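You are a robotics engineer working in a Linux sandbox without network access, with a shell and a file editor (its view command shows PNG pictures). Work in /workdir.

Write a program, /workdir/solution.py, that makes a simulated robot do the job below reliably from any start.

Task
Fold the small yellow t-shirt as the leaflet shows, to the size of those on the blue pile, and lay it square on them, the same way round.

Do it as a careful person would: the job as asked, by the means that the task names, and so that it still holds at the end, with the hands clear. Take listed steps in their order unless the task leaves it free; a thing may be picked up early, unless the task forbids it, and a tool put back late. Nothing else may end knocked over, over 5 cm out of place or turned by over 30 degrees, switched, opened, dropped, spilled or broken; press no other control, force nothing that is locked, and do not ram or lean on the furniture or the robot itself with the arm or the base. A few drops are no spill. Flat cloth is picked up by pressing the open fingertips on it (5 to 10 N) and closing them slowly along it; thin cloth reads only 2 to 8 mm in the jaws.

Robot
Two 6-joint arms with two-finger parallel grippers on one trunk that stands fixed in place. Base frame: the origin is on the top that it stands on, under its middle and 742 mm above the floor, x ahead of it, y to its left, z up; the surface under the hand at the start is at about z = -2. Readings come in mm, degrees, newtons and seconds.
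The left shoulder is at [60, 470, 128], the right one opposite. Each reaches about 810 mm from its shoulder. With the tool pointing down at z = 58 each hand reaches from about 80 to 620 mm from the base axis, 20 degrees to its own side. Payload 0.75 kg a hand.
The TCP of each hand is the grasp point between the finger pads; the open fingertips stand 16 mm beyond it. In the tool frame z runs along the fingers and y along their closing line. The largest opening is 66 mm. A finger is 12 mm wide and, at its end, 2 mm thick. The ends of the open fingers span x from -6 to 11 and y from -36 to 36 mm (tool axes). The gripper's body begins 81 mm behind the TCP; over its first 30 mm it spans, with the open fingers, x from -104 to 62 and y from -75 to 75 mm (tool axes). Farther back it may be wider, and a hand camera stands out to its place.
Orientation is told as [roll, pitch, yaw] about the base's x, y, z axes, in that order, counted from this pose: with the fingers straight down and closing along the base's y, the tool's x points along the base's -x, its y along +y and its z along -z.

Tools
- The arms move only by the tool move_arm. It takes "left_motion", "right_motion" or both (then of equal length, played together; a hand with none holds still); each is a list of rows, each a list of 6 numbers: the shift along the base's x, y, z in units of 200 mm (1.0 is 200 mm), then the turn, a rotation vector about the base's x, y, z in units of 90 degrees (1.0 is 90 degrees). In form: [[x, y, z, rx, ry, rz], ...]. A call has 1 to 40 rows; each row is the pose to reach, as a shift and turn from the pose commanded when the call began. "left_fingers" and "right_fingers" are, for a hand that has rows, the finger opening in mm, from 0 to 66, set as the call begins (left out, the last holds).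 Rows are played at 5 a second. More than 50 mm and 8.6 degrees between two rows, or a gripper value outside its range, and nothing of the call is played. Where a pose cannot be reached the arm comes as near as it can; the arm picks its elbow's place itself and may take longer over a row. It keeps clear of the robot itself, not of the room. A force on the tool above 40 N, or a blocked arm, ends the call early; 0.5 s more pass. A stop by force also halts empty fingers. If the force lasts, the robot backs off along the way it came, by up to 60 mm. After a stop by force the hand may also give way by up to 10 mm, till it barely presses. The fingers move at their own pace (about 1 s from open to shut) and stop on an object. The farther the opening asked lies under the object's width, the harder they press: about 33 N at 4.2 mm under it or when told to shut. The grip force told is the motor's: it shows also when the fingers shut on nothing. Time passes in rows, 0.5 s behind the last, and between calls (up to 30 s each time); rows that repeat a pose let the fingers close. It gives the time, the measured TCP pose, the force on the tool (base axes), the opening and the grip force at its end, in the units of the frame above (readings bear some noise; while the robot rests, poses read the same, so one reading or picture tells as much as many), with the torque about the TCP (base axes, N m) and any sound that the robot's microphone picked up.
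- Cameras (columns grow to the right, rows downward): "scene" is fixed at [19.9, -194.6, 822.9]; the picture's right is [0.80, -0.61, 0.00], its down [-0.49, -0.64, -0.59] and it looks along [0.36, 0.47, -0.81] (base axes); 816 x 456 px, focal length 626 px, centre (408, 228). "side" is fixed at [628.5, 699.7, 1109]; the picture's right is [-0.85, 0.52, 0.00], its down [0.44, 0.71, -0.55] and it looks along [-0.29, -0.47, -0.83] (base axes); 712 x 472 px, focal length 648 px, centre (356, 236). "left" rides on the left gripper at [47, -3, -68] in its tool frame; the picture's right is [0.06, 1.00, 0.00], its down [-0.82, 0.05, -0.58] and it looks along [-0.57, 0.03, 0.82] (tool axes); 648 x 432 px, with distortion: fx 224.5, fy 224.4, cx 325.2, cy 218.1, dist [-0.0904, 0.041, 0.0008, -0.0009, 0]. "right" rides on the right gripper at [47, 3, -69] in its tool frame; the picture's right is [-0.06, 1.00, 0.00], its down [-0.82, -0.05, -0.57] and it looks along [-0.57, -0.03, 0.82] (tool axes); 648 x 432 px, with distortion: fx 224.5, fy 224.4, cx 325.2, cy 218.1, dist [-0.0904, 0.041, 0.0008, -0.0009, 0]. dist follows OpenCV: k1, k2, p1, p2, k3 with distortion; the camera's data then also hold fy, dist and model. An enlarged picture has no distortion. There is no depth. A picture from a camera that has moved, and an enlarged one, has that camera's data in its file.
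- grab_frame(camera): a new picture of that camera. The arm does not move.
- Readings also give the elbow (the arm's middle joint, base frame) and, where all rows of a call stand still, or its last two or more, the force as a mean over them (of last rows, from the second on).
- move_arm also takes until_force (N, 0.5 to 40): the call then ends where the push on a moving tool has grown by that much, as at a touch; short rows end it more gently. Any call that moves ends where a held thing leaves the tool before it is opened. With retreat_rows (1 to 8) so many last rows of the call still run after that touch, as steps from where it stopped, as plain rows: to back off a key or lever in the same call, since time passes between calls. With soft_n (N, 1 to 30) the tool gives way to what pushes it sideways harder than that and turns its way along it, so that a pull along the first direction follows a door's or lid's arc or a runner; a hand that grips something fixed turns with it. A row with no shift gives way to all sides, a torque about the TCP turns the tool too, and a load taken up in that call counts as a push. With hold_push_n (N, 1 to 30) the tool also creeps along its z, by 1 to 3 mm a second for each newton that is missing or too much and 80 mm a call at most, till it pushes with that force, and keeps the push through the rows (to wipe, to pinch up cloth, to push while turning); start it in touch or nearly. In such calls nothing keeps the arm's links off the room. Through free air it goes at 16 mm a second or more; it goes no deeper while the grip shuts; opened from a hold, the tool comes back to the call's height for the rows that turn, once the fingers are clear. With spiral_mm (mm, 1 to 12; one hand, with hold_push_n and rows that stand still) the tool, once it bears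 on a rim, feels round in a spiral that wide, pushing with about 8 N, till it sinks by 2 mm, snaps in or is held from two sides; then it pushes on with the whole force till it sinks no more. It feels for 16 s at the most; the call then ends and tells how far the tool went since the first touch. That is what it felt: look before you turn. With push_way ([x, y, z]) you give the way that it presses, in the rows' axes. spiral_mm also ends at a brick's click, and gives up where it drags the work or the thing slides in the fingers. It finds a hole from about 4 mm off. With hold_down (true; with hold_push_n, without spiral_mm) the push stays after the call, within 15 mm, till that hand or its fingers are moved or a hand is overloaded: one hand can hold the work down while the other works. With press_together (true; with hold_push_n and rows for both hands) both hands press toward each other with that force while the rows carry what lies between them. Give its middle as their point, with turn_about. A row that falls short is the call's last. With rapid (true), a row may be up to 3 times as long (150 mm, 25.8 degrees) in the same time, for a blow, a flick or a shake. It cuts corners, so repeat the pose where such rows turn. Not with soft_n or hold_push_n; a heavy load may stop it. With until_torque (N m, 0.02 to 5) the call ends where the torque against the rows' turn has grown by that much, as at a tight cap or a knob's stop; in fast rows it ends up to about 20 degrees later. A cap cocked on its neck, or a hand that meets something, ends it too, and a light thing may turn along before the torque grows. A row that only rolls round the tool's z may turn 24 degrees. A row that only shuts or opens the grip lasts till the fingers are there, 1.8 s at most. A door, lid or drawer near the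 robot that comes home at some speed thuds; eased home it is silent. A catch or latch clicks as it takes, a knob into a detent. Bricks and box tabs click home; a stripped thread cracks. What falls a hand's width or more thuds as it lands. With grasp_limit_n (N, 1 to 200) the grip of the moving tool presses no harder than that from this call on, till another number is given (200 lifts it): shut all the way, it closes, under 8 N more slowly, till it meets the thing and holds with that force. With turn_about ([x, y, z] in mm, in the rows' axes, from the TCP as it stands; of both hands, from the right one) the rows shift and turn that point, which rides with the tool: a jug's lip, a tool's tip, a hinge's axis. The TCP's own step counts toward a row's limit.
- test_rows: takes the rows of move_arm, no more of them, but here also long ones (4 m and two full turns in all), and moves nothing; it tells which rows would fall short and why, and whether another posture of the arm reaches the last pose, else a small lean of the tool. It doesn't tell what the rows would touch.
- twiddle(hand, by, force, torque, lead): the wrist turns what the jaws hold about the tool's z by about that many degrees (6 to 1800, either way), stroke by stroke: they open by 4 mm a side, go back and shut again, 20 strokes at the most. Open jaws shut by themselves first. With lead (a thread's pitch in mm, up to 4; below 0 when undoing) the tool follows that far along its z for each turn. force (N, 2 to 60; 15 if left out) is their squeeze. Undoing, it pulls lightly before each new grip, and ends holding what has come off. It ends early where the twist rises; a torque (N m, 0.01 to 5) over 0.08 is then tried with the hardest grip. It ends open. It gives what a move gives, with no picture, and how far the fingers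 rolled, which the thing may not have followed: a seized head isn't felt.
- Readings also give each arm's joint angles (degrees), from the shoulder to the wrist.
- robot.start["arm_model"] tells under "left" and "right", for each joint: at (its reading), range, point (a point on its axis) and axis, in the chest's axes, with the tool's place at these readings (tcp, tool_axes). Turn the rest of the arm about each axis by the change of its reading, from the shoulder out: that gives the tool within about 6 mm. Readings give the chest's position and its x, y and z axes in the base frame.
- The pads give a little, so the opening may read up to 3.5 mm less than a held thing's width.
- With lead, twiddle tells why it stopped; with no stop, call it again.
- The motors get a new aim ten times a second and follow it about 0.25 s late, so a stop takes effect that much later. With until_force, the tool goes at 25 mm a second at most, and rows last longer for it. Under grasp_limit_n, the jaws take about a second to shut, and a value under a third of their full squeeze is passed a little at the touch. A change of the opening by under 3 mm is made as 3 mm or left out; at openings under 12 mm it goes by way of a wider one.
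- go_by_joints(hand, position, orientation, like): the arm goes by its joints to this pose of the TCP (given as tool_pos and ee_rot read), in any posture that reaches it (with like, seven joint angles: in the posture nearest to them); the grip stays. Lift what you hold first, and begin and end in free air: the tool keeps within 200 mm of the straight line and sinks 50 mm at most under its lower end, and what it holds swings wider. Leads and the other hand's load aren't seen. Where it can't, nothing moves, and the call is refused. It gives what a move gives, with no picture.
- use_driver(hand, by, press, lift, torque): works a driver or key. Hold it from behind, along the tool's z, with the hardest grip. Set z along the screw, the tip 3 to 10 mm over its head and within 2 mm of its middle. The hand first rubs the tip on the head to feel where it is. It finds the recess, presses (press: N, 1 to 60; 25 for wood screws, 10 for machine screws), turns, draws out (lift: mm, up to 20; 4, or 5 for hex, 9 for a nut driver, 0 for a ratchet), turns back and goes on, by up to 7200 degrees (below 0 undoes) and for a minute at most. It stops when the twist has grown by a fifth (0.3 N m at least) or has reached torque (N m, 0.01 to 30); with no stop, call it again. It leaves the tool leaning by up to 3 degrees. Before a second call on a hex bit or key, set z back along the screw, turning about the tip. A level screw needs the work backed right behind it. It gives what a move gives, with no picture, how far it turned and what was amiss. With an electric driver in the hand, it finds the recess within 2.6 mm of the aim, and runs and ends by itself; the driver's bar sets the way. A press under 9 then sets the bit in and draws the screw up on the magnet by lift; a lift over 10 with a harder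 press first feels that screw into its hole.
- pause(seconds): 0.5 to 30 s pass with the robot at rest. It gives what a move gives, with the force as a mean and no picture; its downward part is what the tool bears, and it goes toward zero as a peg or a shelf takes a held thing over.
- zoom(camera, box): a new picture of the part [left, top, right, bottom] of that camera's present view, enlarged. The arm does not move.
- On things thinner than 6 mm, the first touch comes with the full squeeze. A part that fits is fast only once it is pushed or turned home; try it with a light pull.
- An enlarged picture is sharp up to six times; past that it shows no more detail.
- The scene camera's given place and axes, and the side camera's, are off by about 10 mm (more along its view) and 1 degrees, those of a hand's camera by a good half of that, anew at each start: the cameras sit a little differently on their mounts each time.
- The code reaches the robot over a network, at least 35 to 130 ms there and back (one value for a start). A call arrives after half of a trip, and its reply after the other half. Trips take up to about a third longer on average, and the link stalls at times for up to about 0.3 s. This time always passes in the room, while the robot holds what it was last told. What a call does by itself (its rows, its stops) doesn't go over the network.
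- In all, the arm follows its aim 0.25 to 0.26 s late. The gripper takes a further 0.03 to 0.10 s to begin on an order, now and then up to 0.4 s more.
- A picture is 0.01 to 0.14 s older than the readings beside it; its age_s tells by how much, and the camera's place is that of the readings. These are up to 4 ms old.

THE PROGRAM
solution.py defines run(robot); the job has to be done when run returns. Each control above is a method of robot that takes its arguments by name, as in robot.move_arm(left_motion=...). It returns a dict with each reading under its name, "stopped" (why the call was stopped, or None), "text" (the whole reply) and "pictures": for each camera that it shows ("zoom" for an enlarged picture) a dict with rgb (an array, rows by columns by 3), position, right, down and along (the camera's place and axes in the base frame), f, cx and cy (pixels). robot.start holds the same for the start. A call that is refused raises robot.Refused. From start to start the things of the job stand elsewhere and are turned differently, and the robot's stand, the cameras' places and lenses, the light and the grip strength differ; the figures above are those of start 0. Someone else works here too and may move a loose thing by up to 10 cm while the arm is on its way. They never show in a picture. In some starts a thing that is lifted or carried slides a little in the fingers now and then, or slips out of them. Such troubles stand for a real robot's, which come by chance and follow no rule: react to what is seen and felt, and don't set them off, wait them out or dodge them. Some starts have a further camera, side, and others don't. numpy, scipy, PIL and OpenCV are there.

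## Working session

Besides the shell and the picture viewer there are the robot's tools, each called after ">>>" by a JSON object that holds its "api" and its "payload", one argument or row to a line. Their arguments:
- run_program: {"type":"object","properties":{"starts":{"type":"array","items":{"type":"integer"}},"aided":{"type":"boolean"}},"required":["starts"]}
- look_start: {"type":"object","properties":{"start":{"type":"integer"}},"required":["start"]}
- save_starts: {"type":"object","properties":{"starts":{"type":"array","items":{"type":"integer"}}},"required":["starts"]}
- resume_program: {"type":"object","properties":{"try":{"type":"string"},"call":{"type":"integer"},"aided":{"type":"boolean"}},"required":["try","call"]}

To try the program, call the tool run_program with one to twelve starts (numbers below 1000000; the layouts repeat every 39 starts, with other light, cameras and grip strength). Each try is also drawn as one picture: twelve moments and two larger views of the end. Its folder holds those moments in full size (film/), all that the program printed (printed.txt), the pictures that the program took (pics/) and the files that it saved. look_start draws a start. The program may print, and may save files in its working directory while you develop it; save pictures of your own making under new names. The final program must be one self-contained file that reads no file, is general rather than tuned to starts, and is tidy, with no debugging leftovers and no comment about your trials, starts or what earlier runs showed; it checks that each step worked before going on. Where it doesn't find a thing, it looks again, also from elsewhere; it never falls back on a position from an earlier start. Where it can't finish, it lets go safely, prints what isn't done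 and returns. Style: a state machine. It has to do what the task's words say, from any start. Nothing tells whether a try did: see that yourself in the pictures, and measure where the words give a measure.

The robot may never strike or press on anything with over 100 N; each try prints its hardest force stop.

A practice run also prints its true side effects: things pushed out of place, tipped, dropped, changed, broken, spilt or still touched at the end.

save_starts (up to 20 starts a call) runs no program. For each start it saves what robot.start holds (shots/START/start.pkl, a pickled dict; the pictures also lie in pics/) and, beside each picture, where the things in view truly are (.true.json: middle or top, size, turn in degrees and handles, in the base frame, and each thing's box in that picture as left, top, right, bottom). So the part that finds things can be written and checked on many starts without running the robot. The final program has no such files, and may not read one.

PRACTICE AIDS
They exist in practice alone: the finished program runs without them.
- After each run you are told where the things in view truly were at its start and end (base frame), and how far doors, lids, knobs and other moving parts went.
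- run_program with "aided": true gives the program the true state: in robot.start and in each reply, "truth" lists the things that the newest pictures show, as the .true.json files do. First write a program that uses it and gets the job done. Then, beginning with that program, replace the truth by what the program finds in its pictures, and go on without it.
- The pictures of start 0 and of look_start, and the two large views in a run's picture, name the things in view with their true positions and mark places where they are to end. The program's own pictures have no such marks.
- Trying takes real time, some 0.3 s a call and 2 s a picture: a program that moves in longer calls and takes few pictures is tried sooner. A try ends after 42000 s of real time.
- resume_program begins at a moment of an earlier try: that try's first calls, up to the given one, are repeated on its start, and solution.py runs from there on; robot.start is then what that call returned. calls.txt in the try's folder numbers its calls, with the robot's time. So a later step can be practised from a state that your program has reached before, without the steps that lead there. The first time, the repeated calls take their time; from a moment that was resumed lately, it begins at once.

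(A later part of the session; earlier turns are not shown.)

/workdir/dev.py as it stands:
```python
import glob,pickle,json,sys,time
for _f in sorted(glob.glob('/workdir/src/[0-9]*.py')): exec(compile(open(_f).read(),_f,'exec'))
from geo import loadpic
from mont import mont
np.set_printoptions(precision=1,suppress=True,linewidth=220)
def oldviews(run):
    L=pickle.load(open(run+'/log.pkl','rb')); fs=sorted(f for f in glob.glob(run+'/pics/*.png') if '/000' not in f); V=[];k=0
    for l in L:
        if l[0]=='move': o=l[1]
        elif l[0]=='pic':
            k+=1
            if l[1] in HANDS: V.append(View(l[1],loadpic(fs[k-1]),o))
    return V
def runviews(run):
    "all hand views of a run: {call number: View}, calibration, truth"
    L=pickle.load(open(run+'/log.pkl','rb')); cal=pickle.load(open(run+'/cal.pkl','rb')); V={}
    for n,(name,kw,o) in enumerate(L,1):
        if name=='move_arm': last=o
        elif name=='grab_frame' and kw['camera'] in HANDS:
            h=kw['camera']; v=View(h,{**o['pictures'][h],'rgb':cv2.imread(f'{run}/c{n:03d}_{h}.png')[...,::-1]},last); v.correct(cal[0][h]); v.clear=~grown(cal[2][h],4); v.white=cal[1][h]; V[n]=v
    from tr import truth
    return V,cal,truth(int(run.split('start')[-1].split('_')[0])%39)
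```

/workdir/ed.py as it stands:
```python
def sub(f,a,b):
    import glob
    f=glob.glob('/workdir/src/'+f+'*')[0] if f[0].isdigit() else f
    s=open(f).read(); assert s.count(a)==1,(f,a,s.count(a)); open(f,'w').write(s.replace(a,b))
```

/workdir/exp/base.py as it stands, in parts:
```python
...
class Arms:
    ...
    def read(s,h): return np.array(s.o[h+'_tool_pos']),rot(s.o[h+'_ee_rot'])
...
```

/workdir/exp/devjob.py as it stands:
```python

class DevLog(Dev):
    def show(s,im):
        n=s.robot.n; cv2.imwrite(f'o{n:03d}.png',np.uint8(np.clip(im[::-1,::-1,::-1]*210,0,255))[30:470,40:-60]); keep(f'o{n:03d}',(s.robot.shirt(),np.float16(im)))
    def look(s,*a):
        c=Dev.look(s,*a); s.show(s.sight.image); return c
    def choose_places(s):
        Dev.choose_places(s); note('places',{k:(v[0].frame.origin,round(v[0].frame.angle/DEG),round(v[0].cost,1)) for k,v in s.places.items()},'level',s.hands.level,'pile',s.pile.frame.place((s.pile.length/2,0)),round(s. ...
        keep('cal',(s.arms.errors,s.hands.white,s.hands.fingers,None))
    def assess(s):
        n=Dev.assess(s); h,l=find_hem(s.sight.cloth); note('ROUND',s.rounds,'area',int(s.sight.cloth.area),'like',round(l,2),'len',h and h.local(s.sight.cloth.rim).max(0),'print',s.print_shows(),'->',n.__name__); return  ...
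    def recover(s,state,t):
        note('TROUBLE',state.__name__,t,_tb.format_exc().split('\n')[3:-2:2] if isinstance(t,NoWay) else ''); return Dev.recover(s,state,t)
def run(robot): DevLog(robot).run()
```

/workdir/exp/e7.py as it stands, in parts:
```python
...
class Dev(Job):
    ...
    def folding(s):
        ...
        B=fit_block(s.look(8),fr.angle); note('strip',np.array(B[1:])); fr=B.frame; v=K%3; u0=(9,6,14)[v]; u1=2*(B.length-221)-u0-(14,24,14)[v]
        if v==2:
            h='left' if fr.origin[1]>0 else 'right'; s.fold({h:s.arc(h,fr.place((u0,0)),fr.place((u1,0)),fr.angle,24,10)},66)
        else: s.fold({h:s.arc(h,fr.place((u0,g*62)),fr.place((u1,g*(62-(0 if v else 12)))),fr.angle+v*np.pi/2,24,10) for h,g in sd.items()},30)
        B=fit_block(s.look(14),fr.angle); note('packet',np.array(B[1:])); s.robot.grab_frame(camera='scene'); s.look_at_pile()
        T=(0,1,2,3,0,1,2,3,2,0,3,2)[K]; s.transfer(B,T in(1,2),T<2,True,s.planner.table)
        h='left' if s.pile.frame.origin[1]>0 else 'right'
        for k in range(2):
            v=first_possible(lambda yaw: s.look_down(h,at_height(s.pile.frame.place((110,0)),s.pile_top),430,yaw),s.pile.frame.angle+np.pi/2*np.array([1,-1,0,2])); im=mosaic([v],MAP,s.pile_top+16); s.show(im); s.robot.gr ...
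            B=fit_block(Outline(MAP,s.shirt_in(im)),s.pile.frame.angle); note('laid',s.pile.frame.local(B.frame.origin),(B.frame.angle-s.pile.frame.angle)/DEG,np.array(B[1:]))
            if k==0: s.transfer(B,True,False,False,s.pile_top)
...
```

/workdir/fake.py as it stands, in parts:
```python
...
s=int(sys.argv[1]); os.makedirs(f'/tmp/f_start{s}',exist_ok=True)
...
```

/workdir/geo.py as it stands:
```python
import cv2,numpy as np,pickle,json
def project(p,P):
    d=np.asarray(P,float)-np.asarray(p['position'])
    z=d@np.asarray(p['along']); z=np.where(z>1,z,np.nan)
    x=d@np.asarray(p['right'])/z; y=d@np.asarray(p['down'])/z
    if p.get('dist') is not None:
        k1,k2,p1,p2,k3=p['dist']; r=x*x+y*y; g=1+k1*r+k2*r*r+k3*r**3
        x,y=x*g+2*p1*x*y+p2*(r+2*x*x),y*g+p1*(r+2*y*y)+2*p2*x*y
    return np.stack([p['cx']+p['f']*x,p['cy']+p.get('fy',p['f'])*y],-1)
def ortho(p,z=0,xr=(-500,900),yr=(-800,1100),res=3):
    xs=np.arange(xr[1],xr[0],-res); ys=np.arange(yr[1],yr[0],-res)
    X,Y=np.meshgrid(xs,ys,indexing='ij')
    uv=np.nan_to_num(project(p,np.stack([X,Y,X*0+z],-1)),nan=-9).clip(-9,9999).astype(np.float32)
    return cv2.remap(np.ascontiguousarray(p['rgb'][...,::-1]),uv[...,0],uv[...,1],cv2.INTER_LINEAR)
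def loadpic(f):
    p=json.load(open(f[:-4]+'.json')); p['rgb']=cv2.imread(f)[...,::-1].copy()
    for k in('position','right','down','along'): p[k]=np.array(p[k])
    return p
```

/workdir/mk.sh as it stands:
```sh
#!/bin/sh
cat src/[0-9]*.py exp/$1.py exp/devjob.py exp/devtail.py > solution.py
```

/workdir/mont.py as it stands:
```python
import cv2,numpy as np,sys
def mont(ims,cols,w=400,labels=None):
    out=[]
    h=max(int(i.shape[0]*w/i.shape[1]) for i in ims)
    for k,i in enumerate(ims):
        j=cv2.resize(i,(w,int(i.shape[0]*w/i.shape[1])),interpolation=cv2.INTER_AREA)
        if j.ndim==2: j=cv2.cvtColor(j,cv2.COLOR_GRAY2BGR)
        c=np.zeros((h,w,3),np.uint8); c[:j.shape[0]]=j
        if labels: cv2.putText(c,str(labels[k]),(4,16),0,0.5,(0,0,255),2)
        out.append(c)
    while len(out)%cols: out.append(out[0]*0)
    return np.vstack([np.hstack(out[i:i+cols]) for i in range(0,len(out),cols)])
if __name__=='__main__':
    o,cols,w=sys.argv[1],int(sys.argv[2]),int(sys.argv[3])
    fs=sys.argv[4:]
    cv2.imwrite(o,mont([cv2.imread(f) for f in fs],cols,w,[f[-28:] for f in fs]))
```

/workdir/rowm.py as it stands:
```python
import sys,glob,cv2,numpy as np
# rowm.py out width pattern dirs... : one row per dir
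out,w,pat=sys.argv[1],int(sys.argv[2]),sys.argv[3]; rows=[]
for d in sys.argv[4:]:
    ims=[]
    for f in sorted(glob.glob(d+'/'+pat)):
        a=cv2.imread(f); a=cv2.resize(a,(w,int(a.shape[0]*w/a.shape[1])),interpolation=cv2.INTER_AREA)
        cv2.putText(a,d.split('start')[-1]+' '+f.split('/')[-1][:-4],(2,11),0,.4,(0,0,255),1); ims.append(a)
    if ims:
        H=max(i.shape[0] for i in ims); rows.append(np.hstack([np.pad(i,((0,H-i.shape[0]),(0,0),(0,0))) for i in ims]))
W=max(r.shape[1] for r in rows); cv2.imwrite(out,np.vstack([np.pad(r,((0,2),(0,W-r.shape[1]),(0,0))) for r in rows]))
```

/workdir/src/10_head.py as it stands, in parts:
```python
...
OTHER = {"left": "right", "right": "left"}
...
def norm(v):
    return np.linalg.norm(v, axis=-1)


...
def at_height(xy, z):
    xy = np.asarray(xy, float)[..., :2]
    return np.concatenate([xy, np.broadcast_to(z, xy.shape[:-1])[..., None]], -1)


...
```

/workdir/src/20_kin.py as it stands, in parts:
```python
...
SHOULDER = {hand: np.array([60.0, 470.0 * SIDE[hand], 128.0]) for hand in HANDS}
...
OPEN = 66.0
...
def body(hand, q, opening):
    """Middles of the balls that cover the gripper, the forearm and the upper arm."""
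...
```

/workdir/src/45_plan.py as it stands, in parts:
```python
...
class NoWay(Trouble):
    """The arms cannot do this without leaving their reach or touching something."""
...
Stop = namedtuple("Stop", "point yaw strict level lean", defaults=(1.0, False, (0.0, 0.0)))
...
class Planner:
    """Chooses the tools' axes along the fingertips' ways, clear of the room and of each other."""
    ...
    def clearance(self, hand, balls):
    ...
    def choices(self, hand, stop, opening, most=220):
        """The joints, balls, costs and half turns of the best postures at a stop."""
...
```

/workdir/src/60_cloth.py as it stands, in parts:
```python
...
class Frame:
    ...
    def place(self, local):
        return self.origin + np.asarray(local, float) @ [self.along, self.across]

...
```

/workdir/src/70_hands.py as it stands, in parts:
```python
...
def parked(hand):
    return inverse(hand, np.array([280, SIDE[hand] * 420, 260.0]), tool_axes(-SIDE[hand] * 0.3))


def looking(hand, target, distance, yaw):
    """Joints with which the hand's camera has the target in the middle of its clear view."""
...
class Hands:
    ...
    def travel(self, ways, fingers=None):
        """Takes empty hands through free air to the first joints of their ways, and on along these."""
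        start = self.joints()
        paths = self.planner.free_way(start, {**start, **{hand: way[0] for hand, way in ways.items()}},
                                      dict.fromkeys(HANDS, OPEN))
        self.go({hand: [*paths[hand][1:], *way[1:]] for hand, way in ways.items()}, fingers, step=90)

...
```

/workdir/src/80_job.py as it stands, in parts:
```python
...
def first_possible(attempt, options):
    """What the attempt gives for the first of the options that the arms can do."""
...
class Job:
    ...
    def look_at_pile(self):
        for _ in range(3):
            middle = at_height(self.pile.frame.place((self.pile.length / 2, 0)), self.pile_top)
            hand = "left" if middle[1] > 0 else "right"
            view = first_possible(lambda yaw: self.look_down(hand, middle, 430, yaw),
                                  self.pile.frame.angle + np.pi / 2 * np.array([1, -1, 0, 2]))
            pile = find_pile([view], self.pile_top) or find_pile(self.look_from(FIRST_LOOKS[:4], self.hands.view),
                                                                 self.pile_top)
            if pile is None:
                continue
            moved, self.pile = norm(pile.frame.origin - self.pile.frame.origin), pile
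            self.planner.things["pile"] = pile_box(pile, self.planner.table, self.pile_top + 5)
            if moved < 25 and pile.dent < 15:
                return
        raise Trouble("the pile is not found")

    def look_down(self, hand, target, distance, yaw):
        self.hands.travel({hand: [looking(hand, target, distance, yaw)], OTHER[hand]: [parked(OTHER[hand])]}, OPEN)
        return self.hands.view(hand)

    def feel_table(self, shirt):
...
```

```bash
cd /workdir && python3 - <<'E'
from ed import sub
sub('80','''            middle = at_height(self.pile.frame.place((self.pile.length / 2, 0)), self.pile_top)
            hand = "left" if middle[1] > 0 else "right"
            view = first_possible(lambda yaw: self.look_down(hand, middle, 430, yaw),
                                  self.pile.frame.angle + np.pi / 2 * np.array([1, -1, 0, 2]))
''','''            view = self.view_of_pile()
''')
sub('80','''    def look_down(self, hand, target, distance, yaw):
        self.hands.travel({hand: [looking(hand, target, distance, yaw)], OTHER[hand]: [parked(OTHER[hand])]}, OPEN)
        return self.hands.view(hand)
''','''    def view_of_pile(self):
        middle = at_height(self.pile.frame.place((self.pile.length / 2, 0)), self.pile_top)
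        nearer = "left" if middle[1] > 0 else "right"

        def view(option):
            hand, distance, quarters = option
            posture = looking(hand, middle, distance, self.pile.frame.angle + quarters * np.pi / 2)
            if self.planner.clearance(hand, body(hand, posture, OPEN)) < 15:
                raise NoWay("no room for the camera")
            self.hands.travel({hand: [posture], OTHER[hand]: [parked(OTHER[hand])]}, OPEN)
            return self.hands.view(hand)

        return first_possible(view, itertools.product((nearer, OTHER[nearer]), (400, 360, 320), (1, -1, 0, 2)))
''')
sub('exp/e7.py',"v=first_possible(lambda yaw: s.look_down(h,at_height(s.pile.frame.place((110,0)),s.pile_top),430,yaw),s.pile.frame.angle+np.pi/2*np.array([1,-1,0,2]));","v=s.view_of_pile();")
E
./mk.sh e7; for s in 1015 1036 1050 1024 1037 1031; do echo $s; done | xargs -P2 -I{} python3 fake.py {}; grep -h "TROUBLE\|ROUND\|Trace\|NoWay\|reach\|room\|instead" /tmp/f_start10{15,36,50,24,37,31,20,25,33,19,35,51}/notes.txt | cut -c1-250
```

```text
string_out: the arms can do it in none of the ways
string_out: the arms can do it in none of the ways
string_out: the arms can do it in none of the ways
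string_out: the arms can do it in none of the ways
string_out: the arms can do it in none of the ways
string_out: the arms can do it in none of the ways
string_out: the arms can do it in none of the ways
string_out: the arms can do it in none of the ways
string_out: the arms can do it in none of the ways
string_out: the arms can do it in none of the ways
string_out: the arms can do it in none of the ways
string_out: the arms can do it in none of the ways
1015 1 time 60
string_out: the arms can do it in none of the ways
string_out: the arms can do it in none of the ways
string_out: the arms can do it in none of the ways
string_out: the arms can do it in none of the ways
string_out: the arms can do it in none of the ways
string_out: the arms can do it in none of the ways
string_out: the arms can do it in none of the ways
string_out: the arms can do it in none of the ways
string_out: the arms can do it in none of the ways
string_out: the arms can do it in none of the ways
string_out: the arms can do it in none of the ways
string_out: the arms can do it in none of the ways
1036 22 time 95
1024 10 time 236
string_out: the arms can do it in none of the ways
string_out: the arms can do it in none of the ways
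string_out: the arms can do it in none of the ways
string_out: the arms can do it in none of the ways
string_out: the arms can do it in none of the ways
string_out: the arms can do it in none of the ways
string_out: the arms can do it in none of the ways
string_out: the arms can do it in none of the ways
string_out: the arms can do it in none of the ways
string_out: the arms can do it in none of the ways
string_out: the arms can do it in none of the ways
string_out: the arms can do it in none of the ways
1050 36 time 96
string_out: the arms can do it in none of the ways
string_out: the arms can do it in none of the ways
string_out: the arms can do it in none of the ways
string_out: the arms can do it in none of the ways
string_out: the arms can do it in none of the ways
string_out: the arms can do it in none of the ways
string_out: the arms can do it in none of the ways
string_out: the arms can do it in none of the ways
string_out: the arms can do it in none of the ways
string_out: the arms can do it in none of the ways
string_out: the arms can do it in none of the ways
string_out: the arms can do it in none of the ways
1037 23 time 98
string_out: the arms can do it in none of the ways
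string_out: the arms can do it in none of the ways
string_out: the arms can do it in none of the ways
string_out: the arms can do it in none of the ways
string_out: the arms can do it in none of the ways
string_out: the arms can do it in none of the ways
string_out: the arms can do it in none of the ways
string_out: the arms can do it in none of the ways
string_out: the arms can do it in none of the ways
string_out: the arms can do it in none of the ways
string_out: the arms can do it in none of the ways
string_out: the arms can do it in none of the ways
1031 17 time 61
ROUND 1 area 32231 like 0.0 len None print False -> string_out
TROUBLE string_out the arms can do it in none of the ways ['  File "/workdir/fake.py", line 22, in new', '  File "/workdir/solution.py", line 1341, in string_out', '  File "/workdir/solution.py", line 1057, in first_possible']
ROUND 2 area 32231 like 0.0 len None print False -> string_out
TROUBLE string_out the arms can do it in none of the ways ['  File "/workdir/fake.py", line 22, in new', '  File "/workdir/solution.py", line 1341, in string_out', '  File "/workdir/solution.py", line 1057, in first_possible']
ROUND 3 area 32231 like 0.0 len None print False -> string_out
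TROUBLE string_out the arms can do it in none of the ways ['  File "/workdir/fake.py", line 22, in new', '  File "/workdir/solution.py", line 1341, in string_out', '  File "/workdir/solution.py", line 1057, in first_possible']
ROUND 4 area 32231 like 0.0 len None print False -> string_out
TROUBLE string_out the arms can do it in none of the ways ['  File "/workdir/fake.py", line 22, in new', '  File "/workdir/solution.py", line 1341, in string_out', '  File "/workdir/solution.py", line 1057, in first_possible']
ROUND 5 area 32231 like 0.0 len None print False -> string_out
TROUBLE string_out the arms can do it in none of the ways ['  File "/workdir/fake.py", line 22, in new', '  File "/workdir/solution.py", line 1341, in string_out', '  File "/workdir/solution.py", line 1057, in first_possible']
ROUND 6 area 32231 like 0.0 len None print False -> string_out
TROUBLE string_out the arms can do it in none of the ways ['  File "/workdir/fake.py", line 22, in new', '  File "/workdir/solution.py", line 1341, in string_out', '  File "/workdir/solution.py", line 1057, in first_possible']
ROUND 7 area 32231 like 0.0 len None print False -> string_out
TROUBLE string_out the arms can do it in none of the ways ['  File "/workdir/fake.py", line 22, in new', '  File "/workdir/solution.py", line 1341, in string_out', '  File "/workdir/solution.py", line 1057, in first_possible']
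ROUND 8 area 32231 like 0.0 len None print False -> string_out
TROUBLE string_out the arms can do it in none of the ways ['  File "/workdir/fake.py", line 22, in new', '  File "/workdir/solution.py", line 1341, in string_out', '  File "/workdir/solution.py", line 1057, in first_possible']
ROUND 9 area 32231 like 0.0 len None print False -> string_out
TROUBLE string_out the arms can do it in none of the ways ['  File "/workdir/fake.py", line 22, in new', '  File "/workdir/solution.py", line 1341, in string_out', '  File "/workdir/solution.py", line 1057, in first_possible']
ROUND 10 area 32231 like 0.0 len None print False -> string_out
TROUBLE string_out the arms can do it in none of the ways ['  File "/workdir/fake.py", line 22, in new', '  File "/workdir/solution.py", line 1341, in string_out', '  File "/workdir/solution.py", line 1057, in first_possible']
ROUND 11 area 32231 like 0.0 len None print False -> string_out
TROUBLE string_out the arms can do it in none of the ways ['  File "/workdir/fake.py", line 22, in new', '  File "/workdir/solution.py", line 1341, in string_out', '  File "/workdir/solution.py", line 1057, in first_possible']
ROUND 12 area 32231 like 0.0 len None print False -> string_out
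TROUBLE string_out the arms can do it in none of the ways ['  File "/workdir/fake.py", line 22, in new', '  File "/workdir/solution.py", line 1341, in string_out', '  File "/workdir/solution.py", line 1057, in first_possible']
ROUND 13 area 32231 like 0.0 len None print False -> finish
ROUND 1 area 32330 like 0.0 len None print False -> string_out
TROUBLE string_out the arms can do it in none of the ways ['  File "/workdir/fake.py", line 22, in new', '  File "/workdir/solution.py", line 1341, in string_out', '  File "/workdir/solution.py", line 1057, in first_possible']
ROUND 2 area 32330 like 0.0 len None print False -> string_out
TROUBLE string_out the arms can do it in none of the ways ['  File "/workdir/fake.py", line 22, in new', '  File "/workdir/solution.py", line 1341, in string_out', '  File "/workdir/solution.py", line 1057, in first_possible']
ROUND 3 area 32330 like 0.0 len None print False -> string_out
TROUBLE string_out the arms can do it in none of the ways ['  File "/workdir/fake.py", line 22, in new', '  File "/workdir/solution.py", line 1341, in string_out', '  File "/workdir/solution.py", line 1057, in first_possible']
ROUND 4 area 32330 like 0.0 len None print False -> string_out
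TROUBLE string_out the arms can do it in none of the ways ['  File "/workdir/fake.py", line 22, in new', '  File "/workdir/solution.py", line 1341, in string_out', '  File "/workdir/solution.py", line 1057, in first_possible']
ROUND 5 area 32330 like 0.0 len None print False -> string_out
TROUBLE string_out the arms can do it in none of the ways ['  File "/workdir/fake.py", line 22, in new', '  File "/workdir/solution.py", line 1341, in string_out', '  File "/workdir/solution.py", line 1057, in first_possible']
ROUND 6 area 32330 like 0.0 len None print False -> string_out
TROUBLE string_out the arms can do it in none of the ways ['  File "/workdir/fake.py", line 22, in new', '  File "/workdir/solution.py", line 1341, in string_out', '  File "/workdir/solution.py", line 1057, in first_possible']
ROUND 7 area 32330 like 0.0 len None print False -> string_out
TROUBLE string_out the arms can do it in none of the ways ['  File "/workdir/fake.py", line 22, in new', '  File "/workdir/solution.py", line 1341, in string_out', '  File "/workdir/solution.py", line 1057, in first_possible']
ROUND 8 area 32330 like 0.0 len None print False -> string_out
TROUBLE string_out the arms can do it in none of the ways ['  File "/workdir/fake.py", line 22, in new', '  File "/workdir/solution.py", line 1341, in string_out', '  File "/workdir/solution.py", line 1057, in first_possible']
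ROUND 9 area 32330 like 0.0 len None print False -> string_out
TROUBLE string_out the arms can do it in none of the ways ['  File "/workdir/fake.py", line 22, in new', '  File "/workdir/solution.py", line 1341, in string_out', '  File "/workdir/solution.py", line 1057, in first_possible']
ROUND 10 area 32330 like 0.0 len None print False -> string_out
TROUBLE string_out the arms can do it in none of the ways ['  File "/workdir/fake.py", line 22, in new', '  File "/workdir/solution.py", line 1341, in string_out', '  File "/workdir/solution.py", line 1057, in first_possible']
ROUND 11 area 32330 like 0.0 len None print False -> string_out
TROUBLE string_out the arms can do it in none of the ways ['  File "/workdir/fake.py", line 22, in new', '  File "/workdir/solution.py", line 1341, in string_out', '  File "/workdir/solution.py", line 1057, in first_possible']
ROUND 12 area 32330 like 0.0 len None print False -> string_out
TROUBLE string_out the arms can do it in none of the ways ['  File "/workdir/fake.py", line 22, in new', '  File "/workdir/solution.py", line 1341, in string_out', '  File "/workdir/solution.py", line 1057, in first_possible']
ROUND 13 area 32330 like 0.0 len None print False -> finish
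ROUND 1 area 32249 like 0.0 len None print False -> string_out
TROUBLE string_out the arms can do it in none of the ways ['  File "/workdir/fake.py", line 22, in new', '  File "/workdir/solution.py", line 1341, in string_out', '  File "/workdir/solution.py", line 1057, in first_possible']
ROUND 2 area 32249 like 0.0 len None print False -> string_out
TROUBLE string_out the arms can do it in none of the ways ['  File "/workdir/fake.py", line 22, in new', '  File "/workdir/solution.py", line 1341, in string_out', '  File "/workdir/solution.py", line 1057, in first_possible']
ROUND 3 area 32249 like 0.0 len None print False -> string_out
TROUBLE string_out the arms can do it in none of the ways ['  File "/workdir/fake.py", line 22, in new', '  File "/workdir/solution.py", line 1341, in string_out', '  File "/workdir/solution.py", line 1057, in first_possible']
ROUND 4 area 32249 like 0.0 len None print False -> string_out
TROUBLE string_out the arms can do it in none of the ways ['  File "/workdir/fake.py", line 22, in new', '  File "/workdir/solution.py", line 1341, in string_out', '  File "/workdir/solution.py", line 1057, in first_possible']
ROUND 5 area 32249 like 0.0 len None print False -> string_out
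TROUBLE string_out the arms can do it in none of the ways ['  File "/workdir/fake.py", line 22, in new', '  File "/workdir/solution.py", line 1341, in string_out', '  File "/workdir/solution.py", line 1057, in first_possible']
ROUND 6 area 32249 like 0.0 len None print False -> string_out
TROUBLE string_out the arms can do it in none of the ways ['  File "/workdir/fake.py", line 22, in new', '  File "/workdir/solution.py", line 1341, in string_out', '  File "/workdir/solution.py", line 1057, in first_possible']
ROUND 7 area 32249 like 0.0 len None print False -> string_out
TROUBLE string_out the arms can do it in none of the ways ['  File "/workdir/fake.py", line 22, in new', '  File "/workdir/solution.py", line 1341, in string_out', '  File "/workdir/solution.py", line 1057, in first_possible']
ROUND 8 area 32249 like 0.0 len None print False -> string_out
TROUBLE string_out the arms can do it in none of the ways ['  File "/workdir/fake.py", line 22, in new', '  File "/workdir/solution.py", line 1341, in string_out', '  File "/workdir/solution.py", line 1057, in first_possible']
ROUND 9 area 32249 like 0.0 len None print False -> string_out
TROUBLE string_out the arms can do it in none of the ways ['  File "/workdir/fake.py", line 22, in new', '  File "/workdir/solution.py", line 1341, in string_out', '  File "/workdir/solution.py", line 1057, in first_possible']
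ROUND 10 area 32249 like 0.0 len None print False -> string_out
TROUBLE string_out the arms can do it in none of the ways ['  File "/workdir/fake.py", line 22, in new', '  File "/workdir/solution.py", line 1341, in string_out', '  File "/workdir/solution.py", line 1057, in first_possible']
ROUND 11 area 32249 like 0.0 len None print False -> string_out
TROUBLE string_out the arms can do it in none of the ways ['  File "/workdir/fake.py", line 22, in new', '  File "/workdir/solution.py", line 1341, in string_out', '  File "/workdir/solution.py", line 1057, in first_possible']
ROUND 12 area 32249 like 0.0 len None print False -> string_out
TROUBLE string_out the arms can do it in none of the ways ['  File "/workdir/fake.py", line 22, in new', '  File "/workdir/solution.py", line 1341, in string_out', '  File "/workdir/solution.py", line 1057, in first_possible']
ROUND 13 area 32249 like 0.0 len None print False -> finish
ROUND 1 area 32035 like 0.0 len None print False -> string_out
ROUND 2 area 31263 like 0.0 len None print False -> spread
ROUND 3 area 106128 like 0.99 len [310.8 244.4] print True -> lay_by_hem
ROUND 4 area 142164 like 0.97 len [424.2 249.2] print False -> fold_sides
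ROUND 1 area 32238 like 0.0 len None print False -> string_out
TROUBLE string_out the arms can do it in none of the ways ['  File "/workdir/fake.py", line 22, in new', '  File "/workdir/solution.py", line 1341, in string_out', '  File "/workdir/solution.py", line 1057, in first_possible']
ROUND 2 area 32238 like 0.0 len None print False -> string_out
TROUBLE string_out the arms can do it in none of the ways ['  File "/workdir/fake.py", line 22, in new', '  File "/workdir/solution.py", line 1341, in string_out', '  File "/workdir/solution.py", line 1057, in first_possible']
ROUND 3 area 32238 like 0.0 len None print False -> string_out
TROUBLE string_out the arms can do it in none of the ways ['  File "/workdir/fake.py", line 22, in new', '  File "/workdir/solution.py", line 1341, in string_out', '  File "/workdir/solution.py", line 1057, in first_possible']
ROUND 4 area 32238 like 0.0 len None print False -> string_out
TROUBLE string_out the arms can do it in none of the ways ['  File "/workdir/fake.py", line 22, in new', '  File "/workdir/solution.py", line 1341, in string_out', '  File "/workdir/solution.py", line 1057, in first_possible']
ROUND 5 area 32238 like 0.0 len None print False -> string_out
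TROUBLE string_out the arms can do it in none of the ways ['  File "/workdir/fake.py", line 22, in new', '  File "/workdir/solution.py", line 1341, in string_out', '  File "/workdir/solution.py", line 1057, in first_possible']
ROUND 6 area 32238 like 0.0 len None print False -> string_out
TROUBLE string_out the arms can do it in none of the ways ['  File "/workdir/fake.py", line 22, in new', '  File "/workdir/solution.py", line 1341, in string_out', '  File "/workdir/solution.py", line 1057, in first_possible']
ROUND 7 area 32238 like 0.0 len None print False -> string_out
TROUBLE string_out the arms can do it in none of the ways ['  File "/workdir/fake.py", line 22, in new', '  File "/workdir/solution.py", line 1341, in string_out', '  File "/workdir/solution.py", line 1057, in first_possible']
ROUND 8 area 32238 like 0.0 len None print False -> string_out
TROUBLE string_out the arms can do it in none of the ways ['  File "/workdir/fake.py", line 22, in new', '  File "/workdir/solution.py", line 1341, in string_out', '  File "/workdir/solution.py", line 1057, in first_possible']
ROUND 9 area 32238 like 0.0 len None print False -> string_out
TROUBLE string_out the arms can do it in none of the ways ['  File "/workdir/fake.py", line 22, in new', '  File "/workdir/solution.py", line 1341, in string_out', '  File "/workdir/solution.py", line 1057, in first_possible']
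ROUND 10 area 32238 like 0.0 len None print False -> string_out
TROUBLE string_out the arms can do it in none of the ways ['  File "/workdir/fake.py", line 22, in new', '  File "/workdir/solution.py", line 1341, in string_out', '  File "/workdir/solution.py", line 1057, in first_possible']
ROUND 11 area 32238 like 0.0 len None print False -> string_out
TROUBLE string_out the arms can do it in none of the ways ['  File "/workdir/fake.py", line 22, in new', '  File "/workdir/solution.py", line 1341, in string_out', '  File "/workdir/solution.py", line 1057, in first_possible']
ROUND 12 area 32238 like 0.0 len None print False -> string_out
TROUBLE string_out the arms can do it in none of the ways ['  File "/workdir/fake.py", line 22, in new', '  File "/workdir/solution.py", line 1341, in string_out', '  File "/workdir/solution.py", line 1057, in first_possible']
ROUND 13 area 32238 like 0.0 len None print False -> finish
ROUND 1 area 32330 like 0.0 len None print False -> string_out
TROUBLE string_out the arms can do it in none of the ways ['  File "/workdir/fake.py", line 22, in new', '  File "/workdir/solution.py", line 1341, in string_out', '  File "/workdir/solution.py", line 1057, in first_possible']
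ROUND 2 area 32330 like 0.0 len None print False -> string_out
TROUBLE string_out the arms can do it in none of the ways ['  File "/workdir/fake.py", line 22, in new', '  File "/workdir/solution.py", line 1341, in string_out', '  File "/workdir/solution.py", line 1057, in first_possible']
ROUND 3 area 32330 like 0.0 len None print False -> string_out
TROUBLE string_out the arms can do it in none of the ways ['  File "/workdir/fake.py", line 22, in new', '  File "/workdir/solution.py", line 1341, in string_out', '  File "/workdir/solution.py", line 1057, in first_possible']
ROUND 4 area 32330 like 0.0 len None print False -> string_out
TROUBLE string_out the arms can do it in none of the ways ['  File "/workdir/fake.py", line 22, in new', '  File "/workdir/solution.py", line 1341, in string_out', '  File "/workdir/solution.py", line 1057, in first_possible']
ROUND 5 area 32330 like 0.0 len None print False -> string_out
TROUBLE string_out the arms can do it in none of the ways ['  File "/workdir/fake.py", line 22, in new', '  File "/workdir/solution.py", line 1341, in string_out', '  File "/workdir/solution.py", line 1057, in first_possible']
ROUND 6 area 32330 like 0.0 len None print False -> string_out
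TROUBLE string_out the arms can do it in none of the ways ['  File "/workdir/fake.py", line 22, in new', '  File "/workdir/solution.py", line 1341, in string_out', '  File "/workdir/solution.py", line 1057, in first_possible']
ROUND 7 area 32330 like 0.0 len None print False -> string_out
TROUBLE string_out the arms can do it in none of the ways ['  File "/workdir/fake.py", line 22, in new', '  File "/workdir/solution.py", line 1341, in string_out', '  File "/workdir/solution.py", line 1057, in first_possible']
ROUND 8 area 32330 like 0.0 len None print False -> string_out
TROUBLE string_out the arms can do it in none of the ways ['  File "/workdir/fake.py", line 22, in new', '  File "/workdir/solution.py", line 1341, in string_out', '  File "/workdir/solution.py", line 1057, in first_possible']
ROUND 9 area 32330 like 0.0 len None print False -> string_out
TROUBLE string_out the arms can do it in none of the ways ['  File "/workdir/fake.py", line 22, in new', '  File "/workdir/solution.py", line 1341, in string_out', '  File "/workdir/solution.py", line 1057, in first_possible']
ROUND 10 area 32330 like 0.0 len None print False -> string_out
TROUBLE string_out the arms can do it in none of the ways ['  File "/workdir/fake.py", line 22, in new', '  File "/workdir/solution.py", line 1341, in string_out', '  File "/workdir/solution.py", line 1057, in first_possible']
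ROUND 11 area 32330 like 0.0 len None print False -> string_out
TROUBLE string_out the arms can do it in none of the ways ['  File "/workdir/fake.py", line 22, in new', '  File "/workdir/solution.py", line 1341, in string_out', '  File "/workdir/solution.py", line 1057, in first_possible']
ROUND 12 area 32330 like 0.0 len None print False -> string_out
TROUBLE string_out the arms can do it in none of the ways ['  File "/workdir/fake.py", line 22, in new', '  File "/workdir/solution.py", line 1341, in string_out', '  File "/workdir/solution.py", line 1057, in first_possible']
ROUND 13 area 32330 like 0.0 len None print False -> finish
ROUND 1 area 32325 like 0.0 len None print False -> string_out
ROUND 2 area 31045 like 0.0 len None print False -> spread
ROUND 3 area 105720 like 1.0 len [309.  245.3] print True -> lay_by_hem
ROUND 4 area 141493 like 0.98 len [422.9 249.1] print False -> fold_sides
ROUND 1 area 32217 like 0.0 len None print False -> string_out
ROUND 2 area 31099 like 0.0 len None print False -> spread
ROUND 3 area 106296 like 0.99 len [310.  244.4] print True -> lay_by_hem
ROUND 4 area 141356 like 0.99 len [425.1 250.3] print False -> fold_sides
ROUND 1 area 32269 like 0.0 len None print False -> string_out
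ROUND 2 area 31005 like 0.0 len None print False -> spread
ROUND 3 area 106107 like 0.99 len [309.  245.7] print True -> lay_by_hem
ROUND 4 area 141997 like 0.98 len [426.1 251.4] print False -> fold_sides
ROUND 1 area 32046 like 0.0 len None print False -> string_out
ROUND 2 area 31221 like 0.0 len None print False -> spread
ROUND 3 area 106454 like 0.98 len [310.7 244. ] print True -> lay_by_hem
ROUND 4 area 142119 like 0.97 len [424.1 249.3] print False -> fold_sides
ROUND 1 area 32411 like 0.0 len None print False -> string_out
ROUND 2 area 31070 like 0.0 len None print False -> spread
ROUND 3 area 106004 like 0.99 len [308.7 247. ] print True -> lay_by_hem
ROUND 4 area 141421 like 0.99 len [423.  249.5] print False -> fold_sides
ROUND 1 area 32564 like 0.0 len None print False -> string_out
ROUND 2 area 31020 like 0.0 len None print False -> spread
ROUND 3 area 105666 like 1.0 len [309.8 243.6] print True -> lay_by_hem
ROUND 4 area 141810 like 0.99 len [424.9 250.1] print False -> fold_sides
```

```bash
cd /workdir && grep places /tmp/f_start10{15,36,50}/notes.txt | cut -c1-260; python3 - <<'E'
exec(open('dev.py').read())
P=Planner()
for z in (480,500,520):
    ok=[]
    for r in range(140,800,20):
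        try: P.choices('left',Stop(np.array([60+r*.5,470-r*.866,z]),0.,.02),30); ok.append(r)
        except NoWay: pass
    print(z,ok)
E
```

```text
/tmp/f_start1015/notes.txt:places {'rope': (array([324.,  -4.]), 0, np.float64(0.0)), 'spread': (array([432.,   8.]), 172, np.float64(0.0)), 'flat': (array([444., 116.]), 180, np.float64(1.0))} level {'left': np.float64(-1.900158226263585), 'right': np.float64
/tmp/f_start1036/notes.txt:places {'rope': (array([312.,  68.]), 0, np.float64(0.0)), 'spread': (array([432.,  32.]), 158, np.float64(0.1)), 'flat': (array([432., 164.]), 188, np.float64(1.5))} level {'left': np.float64(-2.6430608004339717), 'right': np.float6
/tmp/f_start1036/notes.txt:places {'rope': (array([408.,   8.]), 0, np.float64(0.0)), 'spread': (array([468.,  56.]), 172, np.float64(0.1)), 'flat': (array([480., 116.]), 180, np.float64(0.3))} level {'left': np.float64(-2.6430608004339717), 'right': np.float6
/tmp/f_start1050/notes.txt:places {'rope': (array([276.,  80.]), 0, np.float64(0.0)), 'spread': (array([108.,  80.]), 345, np.float64(0.0)), 'flat': (array([432., 164.]), 188, np.float64(1.5))} level {'left': np.float64(-1.9260645972639452), 'right': np.float6
/tmp/f_start1050/notes.txt:places {'rope': (array([408.,  44.]), 0, np.float64(0.0)), 'spread': (array([444.,  32.]), 180, np.float64(0.0)), 'flat': (array([468., 104.]), 180, np.float64(0.0))} level {'left': np.float64(-1.9260645972639452), 'right': np.float6
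480 [160, 180, 200, 220, 240, 260, 280, 300, 320, 340, 360, 380, 400, 420, 440, 460, 480, 500, 520, 540, 560, 580, 600, 620, 640, 660, 680, 700]
500 [160, 180, 200, 220, 240, 260, 280, 300, 320, 340, 360, 380, 400, 420, 440, 460, 480, 500, 520, 540, 560, 580, 600, 620, 640, 660, 680, 700]
520 [180, 200, 220, 240, 260, 280, 300, 320, 340, 360, 380, 400, 420, 440, 460, 480, 500, 520, 540, 560, 580, 600, 620, 640, 660, 680]
```

```bash
cd /workdir && python3 - <<'E'
from ed import sub
sub('80','''        top, end = at_height(place.frame.place((0, -190 * side)), 520), at_height(place.frame.place((0, 215 * side)), 50)
''','''        too_far = max(0.0, norm(place.frame.place((0, -190 * side)) - SHOULDER[hand][:2]) - 645)
        top = at_height(place.frame.place((0, (too_far - 190) * side)), 520)
        end = at_height(place.frame.place((0, (too_far + 215) * side)), 50)
''')
E
./mk.sh e7; for s in 1015 1036 1050 1037 1031; do echo $s; done | xargs -P2 -I{} python3 fake.py {} | uniq -c; grep "TROUBLE\|Trace\|NoWay\|reach\|room\|instead" /tmp/f_start10{15,36,50,24,37,31,20,25,33,19,35,51}/notes.txt | cut -c1-150 | uniq -c | head -30
```

```text
      1 1015 1 time 191
      1 1036 22 time 224
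      1 1050 36 time 208
      1 1037 23 time 224
      1 1031 17 time 100
      2 /tmp/f_start1015/notes.txt:out of the right hand's reach
      2 /tmp/f_start1036/notes.txt:out of the right hand's reach
      2 /tmp/f_start1037/notes.txt:out of the right hand's reach
      1 /tmp/f_start1031/notes.txt:Traceback (most recent call last):
      1 /tmp/f_start1031/notes.txt:    raise NoWay("no room for the hands")
      1 /tmp/f_start1031/notes.txt:NoWay: no room for the hands
```

```bash
cd /workdir && grep -A14 Traceback /tmp/f_start1031/notes.txt | cut -c1-200 | grep File; grep places /tmp/f_start1031/notes.txt | cut -c1-400; grep -v "^#" /tmp/f_start1015/notes.txt | cut -c1-200 | tail -12
```

```text
  File "/workdir/solution.py", line 1455, in fold_sides
  File "/workdir/solution.py", line 1486, in folding
  File "/workdir/solution.py", line 1465, in pull
  File "/workdir/solution.py", line 896, in plan_anew
  File "/workdir/solution.py", line 526, in plan
places {'rope': (array([324.,  -4.]), 0, np.float64(0.0)), 'spread': (array([384., -40.]), 180, np.float64(0.7)), 'flat': (array([ 48., -88.]), 352, np.float64(1.2))} level {'left': np.float64(-3.32268738079307), 'right': np.float64(-2.5821034717602913)} pile [ 98.2 236.8] 180 [220.5 178.5   1.5   1.5  34. ] leaflet None
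ROUND 1 area 32231 like 0.0 len None print False -> string_out
ROUND 2 area 31178 like 0.0 len None print False -> spread
ROUND 3 area 105702 like 0.99 len [308.4 244.9] print True -> lay_by_hem
ROUND 4 area 140847 like 1.0 len [422.7 250.5] print False -> fold_sides
cuffs [array([277.2, 224.5]), array([ 283.7, -229.1])]
pulled 428.00000000000006
out of the right hand's reach
out of the right hand's reach
strip [418.5 180.    3.    1.5]
packet [217.5 184.5   1.5   1.5]
laid [-1.3 -0.5] 0.33942514489272974 [222.4 180.2   2.4   2.4]
laid [-1.3 -0.5] 0.33942514489272974 [222.4 180.2   2.4   2.4]
```

```bash
cd /workdir && grep -v "^#" /tmp/f_start1031/notes.txt | cut -c1-200 | head -8 | tail -4; python3 rowm.py v/a.png 260 'o*.png' /tmp/f_start1031
```

```text
ROUND 4 area 142420 like 0.98 len [427.  250.3] print False -> fold_sides
cuffs [array([273.9, 224. ]), array([ 277.1, -225.9])]
Traceback (most recent call last):
  File "/workdir/solution.py", line 1455, in fold_sides
```

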